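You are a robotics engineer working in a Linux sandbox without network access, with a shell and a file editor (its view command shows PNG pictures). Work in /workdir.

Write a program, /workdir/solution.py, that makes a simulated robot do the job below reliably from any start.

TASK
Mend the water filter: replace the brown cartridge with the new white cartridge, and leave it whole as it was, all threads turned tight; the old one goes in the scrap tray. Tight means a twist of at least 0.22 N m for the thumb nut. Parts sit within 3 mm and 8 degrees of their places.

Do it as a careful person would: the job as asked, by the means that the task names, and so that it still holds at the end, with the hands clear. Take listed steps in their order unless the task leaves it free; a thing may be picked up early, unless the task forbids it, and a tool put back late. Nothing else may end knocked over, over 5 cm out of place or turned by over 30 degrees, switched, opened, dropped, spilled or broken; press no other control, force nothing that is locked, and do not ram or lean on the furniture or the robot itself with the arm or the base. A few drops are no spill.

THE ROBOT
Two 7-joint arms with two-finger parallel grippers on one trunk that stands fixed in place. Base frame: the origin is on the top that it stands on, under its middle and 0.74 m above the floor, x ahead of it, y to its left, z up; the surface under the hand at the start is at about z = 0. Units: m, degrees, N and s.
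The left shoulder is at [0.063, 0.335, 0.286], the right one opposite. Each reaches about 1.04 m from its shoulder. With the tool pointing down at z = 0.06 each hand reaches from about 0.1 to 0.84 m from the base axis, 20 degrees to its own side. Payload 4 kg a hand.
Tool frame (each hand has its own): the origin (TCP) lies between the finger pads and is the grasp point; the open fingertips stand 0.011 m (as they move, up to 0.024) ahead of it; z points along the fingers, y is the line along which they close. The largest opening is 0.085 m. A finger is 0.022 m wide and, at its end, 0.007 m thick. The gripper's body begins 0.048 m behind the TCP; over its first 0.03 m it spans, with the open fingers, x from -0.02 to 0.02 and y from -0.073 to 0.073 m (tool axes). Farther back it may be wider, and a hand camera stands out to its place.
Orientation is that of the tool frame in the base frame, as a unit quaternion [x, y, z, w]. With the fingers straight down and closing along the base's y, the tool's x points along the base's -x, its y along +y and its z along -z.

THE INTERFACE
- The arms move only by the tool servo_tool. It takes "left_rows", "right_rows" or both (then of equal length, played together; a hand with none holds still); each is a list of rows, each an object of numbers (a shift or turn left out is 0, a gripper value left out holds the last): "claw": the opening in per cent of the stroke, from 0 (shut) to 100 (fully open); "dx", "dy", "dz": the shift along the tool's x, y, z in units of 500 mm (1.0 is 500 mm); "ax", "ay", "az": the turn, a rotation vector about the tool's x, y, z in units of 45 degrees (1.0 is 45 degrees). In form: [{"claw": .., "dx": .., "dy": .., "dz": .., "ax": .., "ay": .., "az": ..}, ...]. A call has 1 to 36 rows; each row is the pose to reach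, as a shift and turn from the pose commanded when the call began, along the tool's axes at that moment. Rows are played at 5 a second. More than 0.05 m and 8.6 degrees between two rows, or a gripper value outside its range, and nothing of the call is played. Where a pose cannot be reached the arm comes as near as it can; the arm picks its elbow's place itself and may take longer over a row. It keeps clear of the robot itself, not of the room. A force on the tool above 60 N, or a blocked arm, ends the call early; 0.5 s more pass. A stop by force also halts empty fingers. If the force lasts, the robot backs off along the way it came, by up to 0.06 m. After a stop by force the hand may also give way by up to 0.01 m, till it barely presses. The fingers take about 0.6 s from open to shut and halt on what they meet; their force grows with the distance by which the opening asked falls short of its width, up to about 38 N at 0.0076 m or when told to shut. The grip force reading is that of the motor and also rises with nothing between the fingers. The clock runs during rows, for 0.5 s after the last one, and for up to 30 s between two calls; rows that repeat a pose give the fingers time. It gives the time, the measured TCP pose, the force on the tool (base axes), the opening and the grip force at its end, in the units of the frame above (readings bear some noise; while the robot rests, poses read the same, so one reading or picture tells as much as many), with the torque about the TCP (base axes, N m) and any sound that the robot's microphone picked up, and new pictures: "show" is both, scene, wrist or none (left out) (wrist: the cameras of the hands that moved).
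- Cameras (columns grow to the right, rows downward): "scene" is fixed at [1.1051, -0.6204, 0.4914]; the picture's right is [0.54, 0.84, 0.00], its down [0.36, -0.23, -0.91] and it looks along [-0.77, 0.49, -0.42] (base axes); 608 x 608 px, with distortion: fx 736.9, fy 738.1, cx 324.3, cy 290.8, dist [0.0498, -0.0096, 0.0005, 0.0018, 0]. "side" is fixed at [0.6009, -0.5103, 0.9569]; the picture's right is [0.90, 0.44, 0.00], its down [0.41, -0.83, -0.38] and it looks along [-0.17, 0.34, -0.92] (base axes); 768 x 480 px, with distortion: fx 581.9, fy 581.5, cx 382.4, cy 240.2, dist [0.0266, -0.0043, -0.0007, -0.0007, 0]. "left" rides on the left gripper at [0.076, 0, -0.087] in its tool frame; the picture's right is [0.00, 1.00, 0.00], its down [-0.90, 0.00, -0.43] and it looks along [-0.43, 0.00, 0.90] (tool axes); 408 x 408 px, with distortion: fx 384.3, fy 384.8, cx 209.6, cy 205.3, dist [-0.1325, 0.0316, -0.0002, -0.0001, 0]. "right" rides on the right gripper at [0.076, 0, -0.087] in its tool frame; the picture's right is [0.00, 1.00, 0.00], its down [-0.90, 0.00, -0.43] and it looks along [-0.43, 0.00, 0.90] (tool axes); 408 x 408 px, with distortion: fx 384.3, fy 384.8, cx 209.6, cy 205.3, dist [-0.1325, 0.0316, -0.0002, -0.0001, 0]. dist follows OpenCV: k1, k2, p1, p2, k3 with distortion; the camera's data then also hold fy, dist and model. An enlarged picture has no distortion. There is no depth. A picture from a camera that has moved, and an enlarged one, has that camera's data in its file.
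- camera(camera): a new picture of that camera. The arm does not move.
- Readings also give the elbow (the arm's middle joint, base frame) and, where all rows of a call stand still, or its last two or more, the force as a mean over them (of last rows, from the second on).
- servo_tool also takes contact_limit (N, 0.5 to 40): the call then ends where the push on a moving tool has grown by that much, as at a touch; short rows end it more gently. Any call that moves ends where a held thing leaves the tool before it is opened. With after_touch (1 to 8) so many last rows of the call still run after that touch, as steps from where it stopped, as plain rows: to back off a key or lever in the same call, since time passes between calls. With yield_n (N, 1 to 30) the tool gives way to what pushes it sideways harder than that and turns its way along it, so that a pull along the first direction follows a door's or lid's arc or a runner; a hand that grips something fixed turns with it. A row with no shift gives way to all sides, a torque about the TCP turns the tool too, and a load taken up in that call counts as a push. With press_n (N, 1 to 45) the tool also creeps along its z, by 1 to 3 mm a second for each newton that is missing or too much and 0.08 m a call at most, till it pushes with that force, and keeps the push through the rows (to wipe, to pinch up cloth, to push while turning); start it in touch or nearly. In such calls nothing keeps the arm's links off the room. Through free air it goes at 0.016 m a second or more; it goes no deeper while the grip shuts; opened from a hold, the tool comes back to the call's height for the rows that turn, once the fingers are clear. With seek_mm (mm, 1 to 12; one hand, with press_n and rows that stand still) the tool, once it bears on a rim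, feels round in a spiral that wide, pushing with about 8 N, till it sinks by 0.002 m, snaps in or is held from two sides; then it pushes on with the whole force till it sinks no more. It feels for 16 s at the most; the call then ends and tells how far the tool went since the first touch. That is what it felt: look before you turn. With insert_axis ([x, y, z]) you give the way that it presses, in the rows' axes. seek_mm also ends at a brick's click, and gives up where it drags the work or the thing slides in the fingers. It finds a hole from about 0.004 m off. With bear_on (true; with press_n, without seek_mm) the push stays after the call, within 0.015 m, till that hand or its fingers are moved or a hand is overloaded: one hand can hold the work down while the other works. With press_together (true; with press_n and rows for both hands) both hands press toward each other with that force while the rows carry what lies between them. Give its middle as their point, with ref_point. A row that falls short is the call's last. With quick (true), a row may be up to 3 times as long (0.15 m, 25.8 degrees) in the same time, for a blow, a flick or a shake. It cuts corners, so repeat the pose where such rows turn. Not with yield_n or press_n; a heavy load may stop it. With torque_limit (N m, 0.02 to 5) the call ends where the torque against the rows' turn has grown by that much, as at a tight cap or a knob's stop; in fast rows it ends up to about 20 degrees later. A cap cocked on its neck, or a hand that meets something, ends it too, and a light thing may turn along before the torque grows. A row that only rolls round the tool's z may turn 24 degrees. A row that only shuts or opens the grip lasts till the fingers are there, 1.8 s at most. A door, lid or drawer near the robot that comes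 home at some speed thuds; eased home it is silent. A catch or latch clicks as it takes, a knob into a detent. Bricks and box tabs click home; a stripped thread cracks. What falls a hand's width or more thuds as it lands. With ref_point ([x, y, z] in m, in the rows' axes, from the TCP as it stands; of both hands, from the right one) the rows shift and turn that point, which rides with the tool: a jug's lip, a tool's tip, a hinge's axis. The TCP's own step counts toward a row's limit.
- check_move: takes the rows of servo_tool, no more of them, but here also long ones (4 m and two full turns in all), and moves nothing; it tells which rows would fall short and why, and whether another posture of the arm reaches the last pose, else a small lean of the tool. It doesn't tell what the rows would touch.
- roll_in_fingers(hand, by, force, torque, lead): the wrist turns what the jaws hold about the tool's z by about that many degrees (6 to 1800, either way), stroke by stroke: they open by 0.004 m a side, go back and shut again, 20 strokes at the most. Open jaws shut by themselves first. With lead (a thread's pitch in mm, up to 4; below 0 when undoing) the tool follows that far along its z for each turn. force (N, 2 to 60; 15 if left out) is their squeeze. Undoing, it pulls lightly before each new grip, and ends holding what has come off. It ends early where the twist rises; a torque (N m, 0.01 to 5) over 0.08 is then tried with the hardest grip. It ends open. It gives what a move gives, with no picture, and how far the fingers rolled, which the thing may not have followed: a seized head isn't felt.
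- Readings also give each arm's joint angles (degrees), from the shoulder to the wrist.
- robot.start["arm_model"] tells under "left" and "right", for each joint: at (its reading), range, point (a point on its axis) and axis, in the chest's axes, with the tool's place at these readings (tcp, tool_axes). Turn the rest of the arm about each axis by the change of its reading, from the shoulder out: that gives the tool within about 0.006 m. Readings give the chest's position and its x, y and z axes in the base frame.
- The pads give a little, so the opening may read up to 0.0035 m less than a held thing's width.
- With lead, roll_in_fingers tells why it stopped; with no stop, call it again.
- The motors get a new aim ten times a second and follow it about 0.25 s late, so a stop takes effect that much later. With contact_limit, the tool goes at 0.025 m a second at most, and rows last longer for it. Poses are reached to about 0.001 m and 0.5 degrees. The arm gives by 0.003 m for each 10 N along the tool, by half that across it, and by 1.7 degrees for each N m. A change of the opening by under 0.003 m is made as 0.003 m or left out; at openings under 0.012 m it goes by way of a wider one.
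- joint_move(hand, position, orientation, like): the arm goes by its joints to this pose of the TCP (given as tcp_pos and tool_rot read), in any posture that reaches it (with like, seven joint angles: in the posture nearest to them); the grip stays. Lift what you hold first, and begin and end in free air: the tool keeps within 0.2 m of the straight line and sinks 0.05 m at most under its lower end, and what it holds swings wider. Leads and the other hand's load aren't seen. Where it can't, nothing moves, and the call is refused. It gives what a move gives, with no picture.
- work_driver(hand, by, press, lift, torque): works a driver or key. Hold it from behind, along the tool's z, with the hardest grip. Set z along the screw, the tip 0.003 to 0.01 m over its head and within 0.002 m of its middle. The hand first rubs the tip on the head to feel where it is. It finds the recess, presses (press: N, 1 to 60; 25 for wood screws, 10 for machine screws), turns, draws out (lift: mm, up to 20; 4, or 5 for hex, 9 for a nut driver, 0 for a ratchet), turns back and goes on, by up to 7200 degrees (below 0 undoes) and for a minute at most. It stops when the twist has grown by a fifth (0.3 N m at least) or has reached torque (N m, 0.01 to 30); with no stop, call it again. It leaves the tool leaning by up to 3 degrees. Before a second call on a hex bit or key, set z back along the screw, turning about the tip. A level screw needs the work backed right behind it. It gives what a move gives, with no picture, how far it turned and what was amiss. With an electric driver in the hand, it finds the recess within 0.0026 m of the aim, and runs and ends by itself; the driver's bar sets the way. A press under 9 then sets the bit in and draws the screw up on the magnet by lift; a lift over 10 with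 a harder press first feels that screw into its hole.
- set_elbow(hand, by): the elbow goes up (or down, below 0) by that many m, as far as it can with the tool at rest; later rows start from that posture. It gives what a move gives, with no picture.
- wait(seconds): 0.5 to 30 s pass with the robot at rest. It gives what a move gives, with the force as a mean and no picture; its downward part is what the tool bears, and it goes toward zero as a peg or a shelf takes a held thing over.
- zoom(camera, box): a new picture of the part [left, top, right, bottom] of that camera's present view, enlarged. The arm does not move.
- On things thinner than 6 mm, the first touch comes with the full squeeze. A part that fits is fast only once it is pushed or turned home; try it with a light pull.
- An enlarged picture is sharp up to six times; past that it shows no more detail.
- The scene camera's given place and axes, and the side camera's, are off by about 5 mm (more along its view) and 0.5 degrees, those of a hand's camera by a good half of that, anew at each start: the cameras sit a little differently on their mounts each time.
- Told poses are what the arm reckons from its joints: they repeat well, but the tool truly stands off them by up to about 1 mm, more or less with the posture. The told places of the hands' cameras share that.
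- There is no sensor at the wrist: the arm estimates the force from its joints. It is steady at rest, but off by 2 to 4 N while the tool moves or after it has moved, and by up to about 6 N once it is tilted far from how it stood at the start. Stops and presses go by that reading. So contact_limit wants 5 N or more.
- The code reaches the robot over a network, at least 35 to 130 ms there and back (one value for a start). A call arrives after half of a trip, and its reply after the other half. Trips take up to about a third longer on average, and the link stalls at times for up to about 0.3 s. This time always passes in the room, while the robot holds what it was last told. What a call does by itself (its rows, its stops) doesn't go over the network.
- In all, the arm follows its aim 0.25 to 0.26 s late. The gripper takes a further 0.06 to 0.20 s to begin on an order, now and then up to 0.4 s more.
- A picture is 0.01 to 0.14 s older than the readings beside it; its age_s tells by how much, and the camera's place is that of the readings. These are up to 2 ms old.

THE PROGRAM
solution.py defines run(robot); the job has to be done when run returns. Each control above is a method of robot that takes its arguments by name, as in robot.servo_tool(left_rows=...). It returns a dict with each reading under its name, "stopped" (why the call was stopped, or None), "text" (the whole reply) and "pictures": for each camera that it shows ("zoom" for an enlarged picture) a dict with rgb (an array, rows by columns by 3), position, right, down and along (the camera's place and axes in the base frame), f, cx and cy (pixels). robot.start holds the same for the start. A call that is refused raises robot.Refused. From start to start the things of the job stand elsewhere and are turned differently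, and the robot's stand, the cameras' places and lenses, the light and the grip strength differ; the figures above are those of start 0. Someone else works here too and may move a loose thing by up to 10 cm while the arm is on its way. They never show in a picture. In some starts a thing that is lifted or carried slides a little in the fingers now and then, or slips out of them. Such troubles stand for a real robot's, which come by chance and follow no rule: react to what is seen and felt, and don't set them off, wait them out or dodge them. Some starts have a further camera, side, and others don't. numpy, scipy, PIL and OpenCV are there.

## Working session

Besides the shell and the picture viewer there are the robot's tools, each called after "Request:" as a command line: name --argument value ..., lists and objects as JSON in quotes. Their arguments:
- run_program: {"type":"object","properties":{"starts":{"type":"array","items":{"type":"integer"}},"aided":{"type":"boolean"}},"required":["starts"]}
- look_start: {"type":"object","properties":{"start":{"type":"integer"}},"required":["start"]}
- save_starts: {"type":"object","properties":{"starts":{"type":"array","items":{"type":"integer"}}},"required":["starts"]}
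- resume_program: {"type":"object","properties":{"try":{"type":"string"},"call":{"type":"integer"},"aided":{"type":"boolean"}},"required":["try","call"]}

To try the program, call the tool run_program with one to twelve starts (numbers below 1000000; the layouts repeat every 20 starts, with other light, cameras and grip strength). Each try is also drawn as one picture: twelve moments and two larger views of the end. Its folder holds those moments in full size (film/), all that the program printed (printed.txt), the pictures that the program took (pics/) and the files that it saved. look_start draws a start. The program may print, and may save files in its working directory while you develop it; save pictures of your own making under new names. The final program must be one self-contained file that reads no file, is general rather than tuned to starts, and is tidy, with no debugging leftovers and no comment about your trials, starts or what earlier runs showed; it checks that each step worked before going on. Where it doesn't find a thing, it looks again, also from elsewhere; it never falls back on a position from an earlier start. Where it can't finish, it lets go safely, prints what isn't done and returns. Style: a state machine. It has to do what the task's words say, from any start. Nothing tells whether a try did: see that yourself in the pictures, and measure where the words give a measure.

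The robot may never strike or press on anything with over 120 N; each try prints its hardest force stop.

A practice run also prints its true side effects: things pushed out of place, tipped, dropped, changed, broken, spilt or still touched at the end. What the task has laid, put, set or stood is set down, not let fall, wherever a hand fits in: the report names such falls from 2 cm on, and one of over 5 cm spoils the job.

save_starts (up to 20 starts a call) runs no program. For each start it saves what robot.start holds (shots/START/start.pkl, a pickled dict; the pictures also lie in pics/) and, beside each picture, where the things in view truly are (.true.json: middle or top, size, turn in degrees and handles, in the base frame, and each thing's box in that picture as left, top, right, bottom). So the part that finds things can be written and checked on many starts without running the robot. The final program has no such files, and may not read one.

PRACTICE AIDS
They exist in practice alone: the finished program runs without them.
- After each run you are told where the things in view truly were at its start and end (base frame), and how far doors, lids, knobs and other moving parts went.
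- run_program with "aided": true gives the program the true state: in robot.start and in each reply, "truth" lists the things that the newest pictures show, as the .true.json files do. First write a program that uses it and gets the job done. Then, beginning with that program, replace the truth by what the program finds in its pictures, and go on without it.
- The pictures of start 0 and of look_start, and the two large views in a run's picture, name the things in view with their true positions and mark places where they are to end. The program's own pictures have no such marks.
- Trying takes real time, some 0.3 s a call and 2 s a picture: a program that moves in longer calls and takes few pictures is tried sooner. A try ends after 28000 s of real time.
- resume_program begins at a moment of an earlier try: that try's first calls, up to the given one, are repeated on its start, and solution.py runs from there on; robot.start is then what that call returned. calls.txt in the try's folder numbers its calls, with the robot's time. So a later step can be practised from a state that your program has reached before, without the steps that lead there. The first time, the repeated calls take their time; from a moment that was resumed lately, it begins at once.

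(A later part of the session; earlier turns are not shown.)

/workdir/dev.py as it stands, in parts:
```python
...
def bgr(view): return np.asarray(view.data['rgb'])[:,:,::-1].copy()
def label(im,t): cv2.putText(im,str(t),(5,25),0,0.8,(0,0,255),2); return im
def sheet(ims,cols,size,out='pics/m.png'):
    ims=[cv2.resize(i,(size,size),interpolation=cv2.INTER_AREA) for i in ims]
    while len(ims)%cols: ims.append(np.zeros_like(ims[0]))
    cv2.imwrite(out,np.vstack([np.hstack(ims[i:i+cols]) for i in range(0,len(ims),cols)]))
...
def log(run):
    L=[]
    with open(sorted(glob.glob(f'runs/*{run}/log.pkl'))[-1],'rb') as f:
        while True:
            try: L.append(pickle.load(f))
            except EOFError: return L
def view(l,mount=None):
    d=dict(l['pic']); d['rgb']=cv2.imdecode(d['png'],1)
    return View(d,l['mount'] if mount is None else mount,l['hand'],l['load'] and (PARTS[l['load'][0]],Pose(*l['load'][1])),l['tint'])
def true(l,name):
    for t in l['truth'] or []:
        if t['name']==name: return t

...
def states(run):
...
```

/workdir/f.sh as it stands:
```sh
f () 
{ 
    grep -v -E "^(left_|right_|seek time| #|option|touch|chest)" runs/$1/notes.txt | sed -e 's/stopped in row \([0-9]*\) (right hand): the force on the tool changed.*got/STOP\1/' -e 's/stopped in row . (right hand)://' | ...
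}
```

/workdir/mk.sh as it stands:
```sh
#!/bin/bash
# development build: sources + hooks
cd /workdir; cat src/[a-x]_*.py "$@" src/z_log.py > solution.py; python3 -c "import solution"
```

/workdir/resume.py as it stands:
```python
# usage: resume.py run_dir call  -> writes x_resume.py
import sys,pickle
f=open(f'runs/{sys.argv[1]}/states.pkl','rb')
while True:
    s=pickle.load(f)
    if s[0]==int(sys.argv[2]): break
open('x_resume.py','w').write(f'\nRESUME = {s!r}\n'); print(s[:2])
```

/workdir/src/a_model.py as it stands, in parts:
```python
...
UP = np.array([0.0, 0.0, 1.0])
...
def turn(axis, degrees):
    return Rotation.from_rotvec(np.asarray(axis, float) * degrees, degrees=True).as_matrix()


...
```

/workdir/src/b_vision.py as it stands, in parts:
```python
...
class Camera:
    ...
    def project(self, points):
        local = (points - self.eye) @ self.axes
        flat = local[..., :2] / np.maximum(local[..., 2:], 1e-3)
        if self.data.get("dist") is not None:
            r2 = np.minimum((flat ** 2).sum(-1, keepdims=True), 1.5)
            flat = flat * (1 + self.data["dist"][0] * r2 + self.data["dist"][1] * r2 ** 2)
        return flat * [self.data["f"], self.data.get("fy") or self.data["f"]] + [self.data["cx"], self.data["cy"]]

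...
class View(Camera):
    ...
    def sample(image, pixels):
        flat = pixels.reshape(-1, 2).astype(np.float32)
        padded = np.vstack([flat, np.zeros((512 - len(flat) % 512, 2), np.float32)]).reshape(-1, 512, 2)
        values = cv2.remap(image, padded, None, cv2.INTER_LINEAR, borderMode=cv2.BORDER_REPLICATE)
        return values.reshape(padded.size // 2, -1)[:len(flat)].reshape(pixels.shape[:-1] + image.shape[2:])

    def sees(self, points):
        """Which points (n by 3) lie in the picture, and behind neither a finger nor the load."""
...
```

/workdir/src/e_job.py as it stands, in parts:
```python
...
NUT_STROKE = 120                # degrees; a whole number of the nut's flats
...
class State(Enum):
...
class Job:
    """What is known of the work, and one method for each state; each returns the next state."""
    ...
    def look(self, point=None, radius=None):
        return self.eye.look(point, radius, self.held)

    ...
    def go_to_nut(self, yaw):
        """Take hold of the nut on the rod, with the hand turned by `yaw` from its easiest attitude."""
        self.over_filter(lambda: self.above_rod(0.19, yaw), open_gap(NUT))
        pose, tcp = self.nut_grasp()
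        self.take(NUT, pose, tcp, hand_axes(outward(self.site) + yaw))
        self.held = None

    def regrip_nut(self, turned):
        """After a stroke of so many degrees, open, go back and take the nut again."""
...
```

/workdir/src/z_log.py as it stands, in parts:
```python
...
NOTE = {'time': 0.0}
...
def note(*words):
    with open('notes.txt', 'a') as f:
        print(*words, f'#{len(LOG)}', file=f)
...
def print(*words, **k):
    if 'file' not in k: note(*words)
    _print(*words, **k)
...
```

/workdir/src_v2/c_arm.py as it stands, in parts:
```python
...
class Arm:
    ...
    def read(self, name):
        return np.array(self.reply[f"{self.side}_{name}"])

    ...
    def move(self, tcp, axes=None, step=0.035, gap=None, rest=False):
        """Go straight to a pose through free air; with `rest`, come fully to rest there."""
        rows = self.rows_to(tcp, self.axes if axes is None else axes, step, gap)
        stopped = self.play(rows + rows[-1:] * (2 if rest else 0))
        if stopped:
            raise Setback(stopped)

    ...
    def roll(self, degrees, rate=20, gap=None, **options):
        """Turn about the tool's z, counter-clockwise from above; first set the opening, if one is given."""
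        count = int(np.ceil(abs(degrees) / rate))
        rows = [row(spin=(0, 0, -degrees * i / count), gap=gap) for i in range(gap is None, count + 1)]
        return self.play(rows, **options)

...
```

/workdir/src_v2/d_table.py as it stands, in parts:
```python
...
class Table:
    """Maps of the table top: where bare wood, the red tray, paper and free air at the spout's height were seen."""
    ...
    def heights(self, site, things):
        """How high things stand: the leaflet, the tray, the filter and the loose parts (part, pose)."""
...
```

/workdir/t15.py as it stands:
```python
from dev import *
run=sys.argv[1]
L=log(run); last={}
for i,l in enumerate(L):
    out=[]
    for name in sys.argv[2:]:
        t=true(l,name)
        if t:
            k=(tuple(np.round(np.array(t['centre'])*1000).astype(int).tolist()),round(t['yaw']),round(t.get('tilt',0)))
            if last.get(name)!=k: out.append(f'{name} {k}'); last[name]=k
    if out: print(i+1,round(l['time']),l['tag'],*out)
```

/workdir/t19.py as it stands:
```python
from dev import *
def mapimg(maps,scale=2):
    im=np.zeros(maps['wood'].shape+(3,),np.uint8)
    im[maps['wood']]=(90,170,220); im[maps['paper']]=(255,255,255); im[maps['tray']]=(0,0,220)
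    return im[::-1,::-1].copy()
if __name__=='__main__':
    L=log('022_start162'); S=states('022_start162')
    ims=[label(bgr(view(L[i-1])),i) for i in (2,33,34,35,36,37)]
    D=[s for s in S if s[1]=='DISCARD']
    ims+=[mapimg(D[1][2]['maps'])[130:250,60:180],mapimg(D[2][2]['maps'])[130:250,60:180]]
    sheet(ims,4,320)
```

```bash
cd /workdir && . ./f.sh; for s in 165 166; do echo == $s; grep -B5 -A1 -E "Setback in (FETCH: the|SCREW)" runs/022_start$s/notes.txt | cut -c1-170; done; python3 t15.py 022_start165 "filter leaflet" "small blue board" "scrap tray" "filter base"; python3 t15.py 022_start166 "thumb nut" "filter leaflet" "small blue board" "scrap tray" "filter base" | cut -c1-200;  grep -E "^option" runs/022_start170/notes.txt | sed -n 5,20p; python3 -c "
from dev import *
print(true(log('022_start170')[0],'filter leaflet'))"
```

```text
== 165
search white cartridge [ 0.523 -0.233  0.021] 0.88 1.00 0.78 #35
search white cartridge [ 0.521 -0.234  0.022] 0.74 1.00 0.94 #37
[368] FETCH call 244 #37
option 1.33 [ 0.529 -0.263  0.034] yaw -64 z [-0.03  0.52 -0.85] #37
loose white cartridge [ 521.1 -233.1   19.6] [-0.35  0.94  0.  ] 0.92 1.00 #38
Setback in FETCH: the hand met something on its way to the white cartridge #38
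[384] RECOVER call 252 #38
--
[486] FIND call 328 #51
search sealing collar [ 0.446 -0.227  0.008] 0.79 1.00 0.94 #53
[488] FETCH call 331 #53
option 0.0 [ 0.446 -0.228  0.026] yaw 15 z [ 0.  0. -1.] #53
loose sealing collar [ 445.2 -227.6    6.9] [0. 0. 1.] 0.99 1.00 #54
Setback in FETCH: the hand met something on its way to the sealing collar #54
[496] RECOVER call 337 #54
== 166
[578] FIND call 369 #55
search thumb nut [ 0.649 -0.24   0.011] 0.92 1.00 1.00 #57
[580] FETCH call 372 #57
option 0.0 [ 0.648 -0.24   0.028] yaw 9 z [ 0.  0. -1.] #57
loose thumb nut [ 648.1 -240.2    9.3] [0. 0. 1.] 0.98 1.00 #58
Setback in FETCH: the fingers missed the thumb nut #58
[596] RECOVER call 383 #58
[600] FETCH call 384 #58
option 0.0 [ 0.648 -0.24   0.028] yaw 9 z [ 0.  0. -1.] #58
loose thumb nut [ 637.6 -238.2    9.5] [0. 0. 1.] 0.03 0.00 #59
option 0.68 [ 0.61  -0.161  0.032] yaw -63 z [ 0.  0. -1.] #60
loose thumb nut [ 607.6 -160.     9.1] [0. 0. 1.] 0.98 1.00 #61
Setback in FETCH: the hand met something on its way to the thumb nut #61
[616] RECOVER call 397 #61
--
[660] START_NUT call 429 #68
start [ 0.514  -0.1593  0.1518] [-1.5  0.2  0. ] #68
pull True -0.5 7.5 #68
[669] SCREW_DOWN call 434 #68
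   short: ow 17 (row 17: joint 6, 7 at its end (1 is at the shoulder); short by 0.001 m and 4.0 degrees) #68
Setback in SCREW_DOWN: the arm fell short of its aim #68
[674] RECOVER call 435 #68
1 14 map_table/views_from/look filter leaflet ((504, 108, 133), 1, 0) scrap tray ((314, -126, 15), 30, 0) filter base ((551, -89, 65), -4, 0)
3 20 map_table/views_from/look small blue board ((789, -101, 5), -20, 0)
13 205 unscrew/lift_off/check_hold filter base ((552, -89, 65), -4, 0)
1 15 map_table/views_from/look thumb nut ((514, -158, 127), -5, 0) filter leaflet ((459, 107, 133), -1, 0) small blue board ((720, -105, 5), -16, 0) filter base ((510, -152, 65), -5, 0)
2 18 map_table/views_from/look scrap tray ((227, -135, 15), -18, 0)
13 230 unscrew/lift_off/check_hold thumb nut ((514, -154, 154), 125, 0) filter base ((511, -152, 65), -5, 0)
14 237 park/put_down/look thumb nut ((647, -239, 78), 53, 1)
16 250 over_filter/sight_filter/look thumb nut ((647, -239, 10), 53, 0)
56 580 search/views_from/look thumb nut ((648, -239, 10), 55, 0)
59 602 hooked/fetch/look thumb nut ((607, -160, 10), 58, 0)
63 638 hooked/fetch/check_hold thumb nut ((607, -159, 34), 57, 0)
64 643 over_filter/sight_filter/look thumb nut ((486, -170, 155), 101, 0)
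65 643 fit/sight_rod/look thumb nut ((486, -169, 155), 101, 0)
67 651 fit/seat_on_rod/check_hold thumb nut ((515, -158, 138), 101, 0)
68 660 fit/seat_on_rod/check_hold thumb nut ((514, -158, 134), 99, 0)
69 690 over_filter/sight_filter/look thumb nut ((514, -158, 134), -22, 0)
70 876 over_filter/sight_filter/look thumb nut ((514, -158, 127), 83, 0) filter base ((510, -152, 65), -5, 0)
option 1.06 [ 0.792 -0.038  0.08 ] yaw 22 z [ 0.32  0.13 -0.94] #27
option -0.89 [ 0.421 -0.098  0.069] yaw 33 z [ 0.29  0.19 -0.94] #29
option -0.83 [ 0.592 -0.3    0.069] yaw 3 z [ 0.35  0.02 -0.94] #30
option 1.18 [ 0.409 -0.01   0.029] yaw 89 z [-0.01 -0.5  -0.87] #32
option 1.18 [ 0.409 -0.009  0.028] yaw 90 z [-0.   -0.5  -0.87] #33
option 1.18 [ 0.409 -0.009  0.029] yaw 90 z [-0.   -0.5  -0.87] #34
option -0.65 [ 0.583 -0.308  0.067] yaw 33 z [ 0.73  0.48 -0.48] #36
option -0.64 [ 0.411 -0.183  0.067] yaw 84 z [ 0.08  0.87 -0.48] #37
option -0.73 [ 0.427 -0.03   0.067] yaw 70 z [ 0.3   0.82 -0.48] #38
option 0.0 [ 0.432 -0.016  0.07 ] yaw 40 z [ 0.  0. -1.] #40
option 1.24 [ 0.447 -0.059  0.029] yaw 111 z [ 0.18 -0.47 -0.87] #44
option -0.92 [0.569 0.015 0.065] yaw 35 z [ 0.72  0.49 -0.49] #46
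option 0.0 [0.576 0.02  0.07 ] yaw 34 z [ 0.  0. -1.] #48
option 0.0 [0.577 0.021 0.07 ] yaw 34 z [ 0.  0. -1.] #49
option 1.29 [0.604 0.014 0.025] yaw -24 z [ 0.79 -0.35 -0.5 ] #51
option 1.29 [0.604 0.013 0.025] yaw -23 z [ 0.79 -0.34 -0.5 ] #52
{'name': 'filter leaflet', 'centre': [0.536, 0.106, 0.133], 'size': [0.42, 0.193, 0.265], 'yaw': -2.0, 'tilt': 0, 'foot_top_z': [0.0, 0.265]}
```

```bash
cd /workdir && cat > t20.py <<'E'
from dev import *
from t19 import mapimg
ims=[]
for run in sys.argv[1].split(','):
    L=log(run); T=Table(); vs=[view(l) for l in L[:3]]
    for v in vs: T.note(v)
    t=true(L[0],'filter leaflet') or true(L[2],'filter leaflet'); b=true(L[2],'filter base')
    h=T.heights(np.array([*b['centre'][:2],0]),[])
    a=mapimg(T.maps); hm=cv2.applyColorMap((np.clip(h/0.27,0,1)*255).astype(np.uint8)[::-1,::-1],cv2.COLORMAP_JET)
    R=turn(UP,t['yaw']); P=[np.array(t['centre'])+R@[sx*t['size'][0]/2,sy*t['size'][1]/2,0] for sx,sy in ((1,1),(1,-1),(-1,-1),(-1,1))]
    P=np.array([[199-(p[1]+0.56)/0.004,249-(p[0]-0.04)/0.004] for p in P]).astype(np.int32)
    for im in (a,hm): cv2.polylines(im,[P],True,(0,255,0),1)
    ims+=[label(bgr(vs[2]),run[-3:]),a,hm]
sheet(ims,6,213)
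E
python3 t20.py 022_start170,022_start162,022_start165,022_start166,022_start167,022_start172,018_start141,018_start148
```

```text
(no output)
```

View /workdir/pics/m.png

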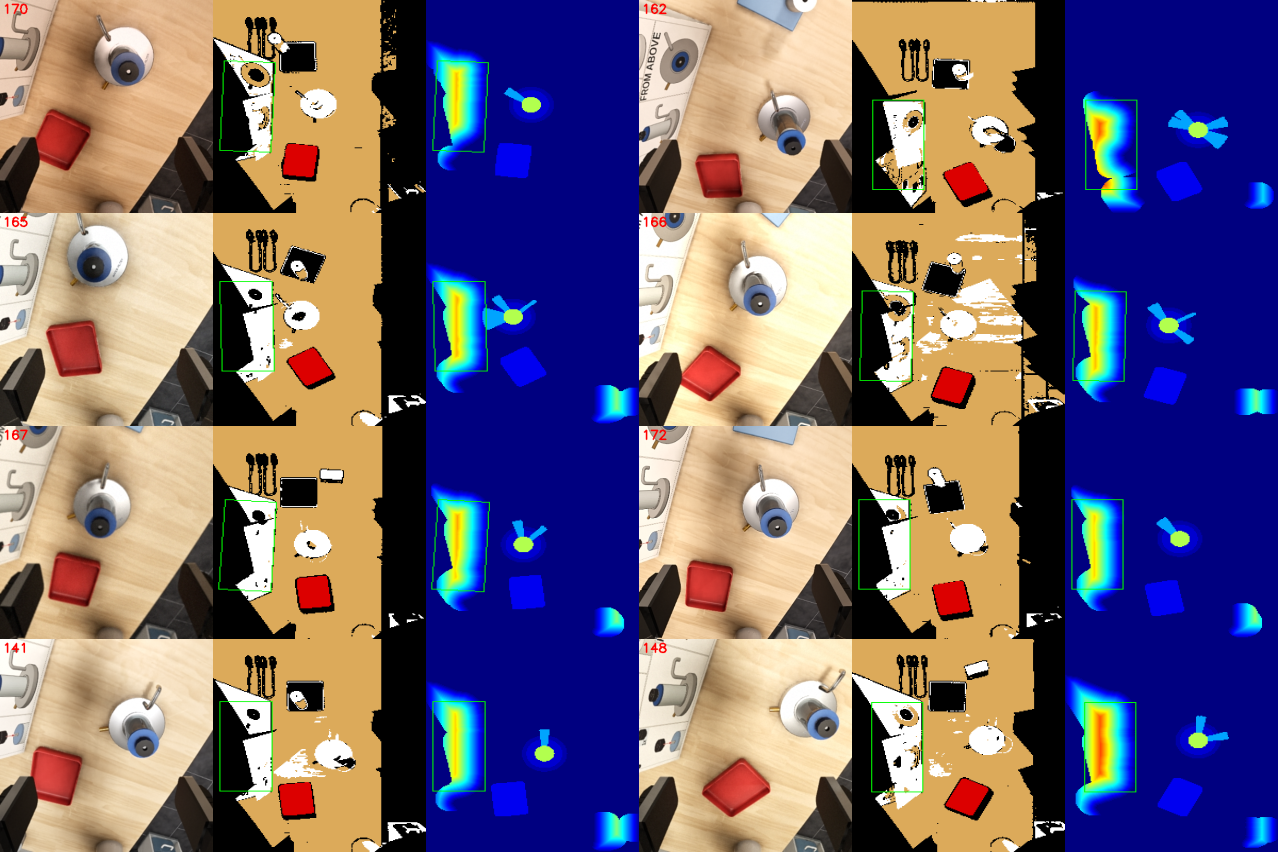

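```bash
cd /workdir && cat > t21.py <<'E'
from dev import *
from t19 import mapimg
ims=[]
S=states('022_start170'); L=log('022_start170')
for c,n,d in S:
    if n in('FETCH','PARK') and 100<c<300:
        T=Table(); T.maps=d['maps']; h=T.heights(d['plain']['site'],[])
        ims+=[label(mapimg(T.maps),c),cv2.applyColorMap((np.clip(h/0.27,0,1)*255).astype(np.uint8)[::-1,::-1],cv2.COLORMAP_JET)]
ims=ims[:2]+ims[6:14]+[bgr(view(L[i-1])) for i in (30,31)]
sheet(ims,6,213)
E
python3 t21.py
```

```text
(no output)
```

View /workdir/pics/m.png

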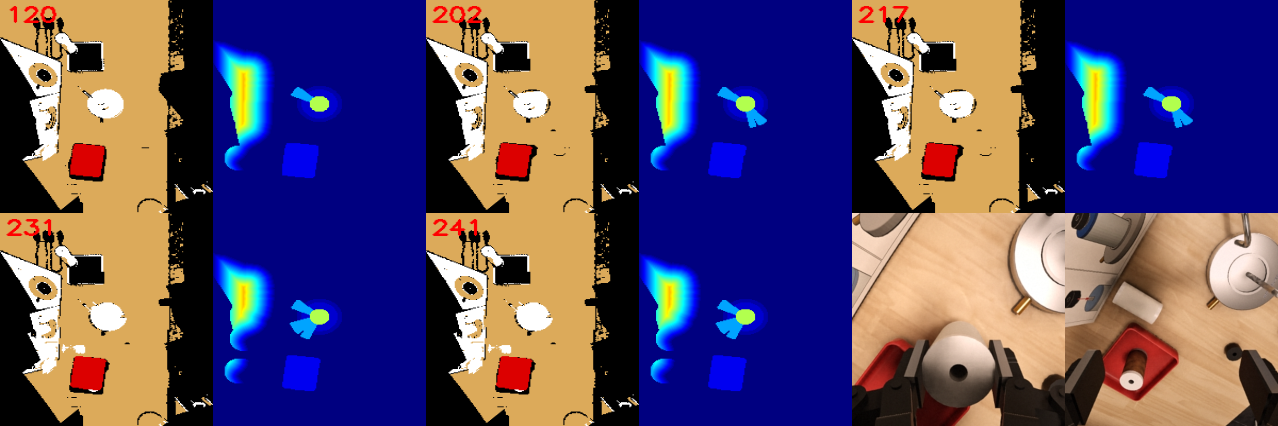

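```bash
cd /workdir && cat > t22.py <<'E'
from dev import *
for run in sorted(glob.glob('runs/01[248]_*')+glob.glob('runs/022_*')):
    try: L=log(run[5:])
    except Exception: continue
    try: vs=[view(l) for l in L[:3]]
    except Exception: continue
    t=true(L[0],'filter leaflet') or true(L[2],'filter leaflet')
    if not t: continue
    R=turn(UP,t['yaw']); c=np.array([*t['centre'][:2],0])
    P=np.array([c+R@[x,-0.0965+z/1.9,z] for x in np.arange(-0.19,0.19,0.005) for z in np.arange(0.01,0.15,0.005)])
    W=np.array([[x,y,0] for x in np.arange(0.2,0.9,0.005) for y in np.arange(-0.37,-0.02,0.005)])
    out=[]
    for v in vs:
        li,b,g=v.tints
        p=v.project(P[v.sees(P)]); w=v.project(W[v.sees(W)])
        if len(p)<20: out.append('-'); continue
        pl=v.sample(li,p); p=p[pl>0.85*np.percentile(pl,90)]
        wb=v.sample(b,w); wl=v.sample(li,w); wb=wb[(abs(wb-v.wood_tint)<0.25)&(wl>80)]
        out.append(f"w {v.wood_tint:.2f} ({np.percentile(wb,2):.2f},{np.percentile(wb,90):.2f}) p {np.percentile(v.sample(b,p),10):.2f},{np.median(v.sample(b,p)):.2f} L{np.median(v.sample(li,p)):.0f}/{np.median(wl):.0f}")
    print(run[-3:],' | '.join(out))
E
python3 t22.py
```

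```text
100 w -0.30 (-0.36,-0.24) p -0.10,-0.06 L225/197 | w -0.32 (-0.52,-0.24) p -0.08,-0.06 L233/194 | w -0.26 (-0.34,-0.21) p -0.08,-0.06 L232/204
103 w -0.32 (-0.39,-0.28) p -0.09,-0.07 L235/201 | w -0.35 (-0.52,-0.28) p -0.09,-0.08 L222/177 | w -0.28 (-0.38,-0.22) p -0.09,-0.08 L226/200
107 w -0.32 (-0.42,-0.27) p -0.14,-0.11 L217/204 | w -0.34 (-0.57,-0.26) p -0.15,-0.11 L213/182 | w -0.28 (-0.41,-0.23) p -0.14,-0.11 L212/202
108 w -0.29 (-0.37,-0.25) p -0.05,-0.03 L173/147 | w -0.32 (-0.50,-0.24) p -0.05,-0.03 L184/143 | w -0.26 (-0.37,-0.20) p -0.04,-0.03 L196/171
109 w -0.29 (-0.35,-0.23) p -0.12,-0.08 L204/185 | w -0.31 (-0.53,-0.22) p -0.11,-0.07 L213/185 | w -0.24 (-0.35,-0.19) p -0.10,-0.07 L219/200
110 w -0.32 (-0.37,-0.28) p -0.10,-0.08 L196/175 | w -0.34 (-0.53,-0.27) p -0.10,-0.08 L193/162 | w -0.28 (-0.37,-0.23) p -0.10,-0.08 L201/179
113 w -0.31 (-0.38,-0.26) p -0.10,-0.07 L201/173 | w -0.34 (-0.53,-0.27) p -0.10,-0.08 L202/155 | w -0.27 (-0.38,-0.21) p -0.09,-0.07 L212/186
117 w -0.36 (-0.42,-0.32) p -0.12,-0.10 L190/166 | w -0.38 (-0.55,-0.33) p -0.14,-0.11 L193/162 | w -0.32 (-0.40,-0.26) p -0.12,-0.11 L185/166
120 w -0.27 (-0.32,-0.22) p -0.06,-0.05 L210/186 | w -0.31 (-0.50,-0.23) p -0.07,-0.05 L197/168 | w -0.28 (-0.45,-0.21) p -0.13,-0.10 L178/185
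124 w -0.30 (-0.34,-0.25) p -0.08,-0.06 L223/196 | w -0.33 (-0.49,-0.27) p -0.08,-0.07 L201/160 | w -0.33 (-0.50,-0.26) p -0.11,-0.09 L161/168
131 w -0.24 (-0.31,-0.20) p -0.02,0.02 L205/179 | w -0.29 (-0.47,-0.20) p -0.02,0.02 L206/171 | w -0.27 (-0.42,-0.19) p -0.07,-0.04 L165/167
135 w -0.28 (-0.33,-0.23) p -0.07,-0.04 L202/185 | w -0.30 (-0.49,-0.23) p -0.06,-0.04 L186/161 | w -0.30 (-0.43,-0.22) p -0.10,-0.08 L188/188
141 w -0.27 (-0.32,-0.22) p -0.09,-0.07 L217/195 | w -0.30 (-0.38,-0.15) p -0.13,-0.10 L233/224 | w -0.30 (-0.50,-0.22) p -0.08,-0.06 L241/195
143 w -0.36 (-0.42,-0.31) p -0.11,-0.09 L223/181 | w -0.35 (-0.52,-0.28) p -0.23,-0.18 L147/167 | w -0.37 (-0.55,-0.31) p -0.11,-0.10 L221/168
148 w -0.32 (-0.42,-0.28) p -0.14,-0.11 L231/206 | w -0.35 (-0.53,-0.22) p -0.16,-0.13 L224/206 | w -0.33 (-0.55,-0.24) p -0.14,-0.11 L231/194
149 w -0.25 (-0.30,-0.21) p -0.07,-0.05 L228/200 | w -0.29 (-0.38,-0.20) p -0.12,-0.09 L172/186 | w -0.29 (-0.48,-0.21) p -0.07,-0.05 L211/181
153 w -0.26 (-0.31,-0.20) p -0.07,-0.05 L205/191 | w -0.24 (-0.41,-0.17) p -0.15,-0.11 L178/215 | w -0.27 (-0.44,-0.20) p -0.08,-0.06 L217/197
156 w -0.29 (-0.35,-0.24) p -0.07,-0.05 L216/189 | w -0.30 (-0.48,-0.21) p -0.09,-0.07 L192/179 | w -0.30 (-0.50,-0.23) p -0.06,-0.05 L210/174
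162 - | w -0.32 (-0.53,-0.25) p -0.18,-0.15 L213/192 | w -0.35 (-0.54,-0.28) p -0.15,-0.13 L230/183
165 w -0.26 (-0.32,-0.21) p -0.07,-0.06 L216/191 | w -0.30 (-0.50,-0.21) p -0.11,-0.08 L207/195 | w -0.28 (-0.45,-0.21) p -0.07,-0.06 L241/205
166 w -0.21 (-0.37,-0.11) p -0.04,-0.00 L254/236 | w -0.33 (-0.56,-0.19) p -0.20,-0.16 L227/219 | w -0.28 (-0.51,-0.12) p -0.11,-0.01 L254/224
167 w -0.36 (-0.44,-0.32) p -0.15,-0.12 L217/187 | w -0.38 (-0.59,-0.30) p -0.18,-0.16 L186/171 | w -0.36 (-0.56,-0.31) p -0.14,-0.12 L227/185
170 w -0.50 (-0.57,-0.46) p -0.28,-0.25 L193/168 | w -0.54 (-0.62,-0.44) p -0.34,-0.30 L161/165 | w -0.52 (-0.73,-0.45) p -0.27,-0.24 L204/165
172 w -0.33 (-0.39,-0.29) p -0.15,-0.12 L219/188 | w -0.35 (-0.56,-0.28) p -0.18,-0.15 L186/178 | w -0.36 (-0.56,-0.29) p -0.14,-0.10 L241/197
```

```bash
cd /workdir && python3 resume.py 022_start162 26; cat > x1.py <<'E'

def _probe(self, tag):
    self.look()
    T = {t['name']: t for t in NOTE['truth']}
    note(tag, self.arm.read('tcp_pos') * 1000, 'F', self.arm.read('contact_force'), 'T', self.arm.read('torque'), 'gap', self.arm.gap,
         *[(n[:6], np.round(np.array(T[n]['centre']) * 1000).astype(int).tolist(), round(T[n]['yaw'])) for n in ('filter base', 'thumb nut') if n in T])
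def unscrew(self):
    self.go_to_nut(-NUT_STROKE / 2)
    _probe(self, 'gripped')
    if PRESS:
        self.arm.move(self.arm.tcp - PRESS * UP); _probe(self, 'pressed')
    for k in range(2):
        self.arm.roll(NUT_STROKE); _probe(self, 'turned')
        self.regrip_nut(NUT_STROKE); _probe(self, 'regripped')
    return State.END
Job.unscrew = unscrew
PRESS = 0.0
E
./mk.sh x_resume.py x1.py
```

```text
(26, 'UNSCREW')
```

Request:
resume_program --try "022_start162" --call 26 --aided true

```text
start 162: the program ran to its end; ended at 87 s after 23 calls; force stops 0; side effects: wf knob is still touched; picture: runs/023_start162/film.png
truly, at the start (base frame, m): filter base middle [0.428, -0.262, 0.065], turned 1.0 degrees; white cartridge middle [0.676, -0.173, 0.048], turned 83.0 degrees; sealing collar middle [0.432, -0.268, 0.105], turned 1.0 degrees; filter housing middle [0.432, -0.268, 0.07], turned 1.0 degrees; thumb nut middle [0.432, -0.268, 0.127], turned 1.0 degrees; brown cartridge middle [0.432, -0.268, 0.06], turned 1.0 degrees; scrap top [0.189, -0.187, 0.004], turned 27.0 degrees; filter leaflet middle [0.355, 0.061, 0.133], turned 0.0 degrees
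truly, at the end (base frame, m): filter base middle [0.428, -0.262, 0.065], turned 1.0 degrees; white cartridge middle [0.676, -0.173, 0.048], turned 83.0 degrees; sealing collar middle [0.432, -0.268, 0.105], turned 1.0 degrees; filter housing middle [0.432, -0.268, 0.07], turned 1.0 degrees; thumb nut middle [0.432, -0.268, 0.127], turned -124.0 degrees; brown cartridge middle [0.432, -0.268, 0.06], turned 1.0 degrees; scrap top [0.189, -0.187, 0.004], turned 27.0 degrees; scrap tray middle [0.189, -0.187, 0.015], turned 27.0 degrees; small blue board middle [0.689, -0.133, 0.005], turned -2.0 degrees; filter leaflet middle [0.355, 0.061, 0.133], turned 0.0 degrees; drip hose middle [0.36, -0.195, -0.207]; drip hose middle [0.29, -0.195, -0.207]; teal shorts middle [0.424, 0.272, 0.031], its own corners (two of the hem, then the upper outer ends) [[0.391, 0.219, 0.001], [0.491, 0.18, 0.001], [0.493, 0.356, 0.001], [0.362, 0.299, 0.002]], the middle of its top edge [0.339, 0.357, 0.001], 20% lying open; drip hose middle [0.73, -0.025, 0.003]; drip hose middle [0.22, -0.195, -0.207]; drip hose middle [0.73, 0.028, 0.003]
```

```bash
cd /workdir && cat runs/$(ls runs | tail -1)/notes.txt | cut -c1-200; sed -i 's/PRESS = 0.0/PRESS = 0.005/' x1.py; ./mk.sh x_resume.py x1.py
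```

```text
[0] UNSCREW call 26 #0
filter 4 [ 431.8 -268.3   -0. ] 0.85 1.00 #1
gripped [ 431.9 -268.4  144.8] F [2.5 0.7 0.9] T [-0.22  0.1   0.07] gap 0.0335 ('filter', [428, -262, 65], 1) ('thumb ', [432, -268, 127], 1) #2
turned [ 431.7 -268.6  145.2] F [ 0.1 -0.9  2.3] T [ 0.2   0.05 -0.05] gap 0.0333 ('filter', [428, -262, 65], 1) ('thumb ', [432, -268, 127], 116) #3
regripped [ 431.7 -268.4  144.9] F [1.3 1.5 0.1] T [ 0.08 -0.04  0.04] gap 0.0328 ('filter', [428, -262, 65], 1) ('thumb ', [432, -268, 127], 116) #4
turned [ 431.9 -268.7  145.5] F [ 3.8 -1.6  0. ] T [0.16 0.15 0.01] gap 0.0328 ('filter', [428, -262, 65], 1) ('thumb ', [432, -268, 127], -124) #5
regripped [ 431.5 -268.1  145.2] F [1.7 0.6 0.5] T [ 0.14 -0.03 -0.09] gap 0.0328 ('filter', [428, -262, 65], 1) ('thumb ', [432, -268, 127], -124) #6
```

Request:
resume_program --try "022_start162" --call 26 --aided true

```text
start 162: the program ran to its end; ended at 88 s after 25 calls; force stops 0; side effects: wf knob is still touched; picture: runs/024_start162/film.png
truly, at the start (base frame, m): filter base middle [0.428, -0.262, 0.065], turned 1.0 degrees; white cartridge middle [0.676, -0.173, 0.048], turned 83.0 degrees; sealing collar middle [0.432, -0.268, 0.105], turned 1.0 degrees; filter housing middle [0.432, -0.268, 0.07], turned 1.0 degrees; thumb nut middle [0.432, -0.268, 0.127], turned 1.0 degrees; brown cartridge middle [0.432, -0.268, 0.06], turned 1.0 degrees; scrap top [0.189, -0.187, 0.004], turned 27.0 degrees; filter leaflet middle [0.355, 0.061, 0.133], turned 0.0 degrees
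truly, at the end (base frame, m): filter base middle [0.428, -0.263, 0.065], turned 1.0 degrees; white cartridge middle [0.676, -0.173, 0.048], turned 83.0 degrees; sealing collar middle [0.432, -0.269, 0.105], turned 1.0 degrees; filter housing middle [0.432, -0.269, 0.07], turned -1.0 degrees; thumb nut middle [0.432, -0.269, 0.127], turned -124.0 degrees; brown cartridge middle [0.432, -0.269, 0.06], turned 1.0 degrees; scrap top [0.189, -0.187, 0.004], turned 27.0 degrees; scrap tray middle [0.189, -0.187, 0.015], turned 27.0 degrees; small blue board middle [0.689, -0.133, 0.005], turned -2.0 degrees; filter leaflet middle [0.355, 0.061, 0.133], turned 0.0 degrees; drip hose middle [0.36, -0.195, -0.207]; drip hose middle [0.29, -0.195, -0.207]; teal shorts middle [0.424, 0.272, 0.031], its own corners (two of the hem, then the upper outer ends) [[0.391, 0.219, 0.001], [0.491, 0.18, 0.001], [0.493, 0.356, 0.001], [0.362, 0.299, 0.002]], the middle of its top edge [0.339, 0.357, 0.001], 20% lying open; drip hose middle [0.73, -0.025, 0.003]; drip hose middle [0.22, -0.195, -0.207]; drip hose middle [0.73, 0.028, 0.003]
```

```bash
cd /workdir && cat runs/$(ls runs | tail -1)/notes.txt | cut -c1-200
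```

```text
[0] UNSCREW call 26 #0
filter 4 [ 431.9 -268.5   -0.1] 0.86 1.00 #1
gripped [ 432.1 -268.   145.1] F [-1.6 -0.3  3. ] T [-0.17  0.03 -0.02] gap 0.0335 ('filter', [428, -262, 65], 1) ('thumb ', [432, -268, 127], 1) #2
pressed [ 432.1 -268.   145. ] F [-4.2 -0.8 11.7] T [-0.06 -0.18  0.  ] gap 0.0335 ('filter', [428, -262, 65], 1) ('thumb ', [432, -268, 127], 1) #3
turned [ 432.2 -268.1  144.6] F [-2.6 -0.7 11.1] T [ 0.01 -0.33  0.02] gap 0.0328 ('filter', [428, -262, 65], 1) ('thumb ', [432, -268, 127], 116) #4
regripped [ 431.9 -268.1  144.6] F [ 0.5 -1.4  0. ] T [ 0.34 -0.1  -0.03] gap 0.0333 ('filter', [428, -262, 65], 1) ('thumb ', [432, -268, 127], 116) #5
turned [ 431.8 -268.8  144.8] F [-1.2  1.9 -0.9] T [-0.14 -0.11 -0.06] gap 0.0328 ('filter', [428, -263, 65], 1) ('thumb ', [432, -269, 127], -124) #6
regripped [ 432. -269.  145.] F [ 0.9 -0.8 -0.7] T [ 0.16 -0.09  0.07] gap 0.0333 ('filter', [428, -263, 65], 1) ('thumb ', [432, -269, 127], -124) #7
```

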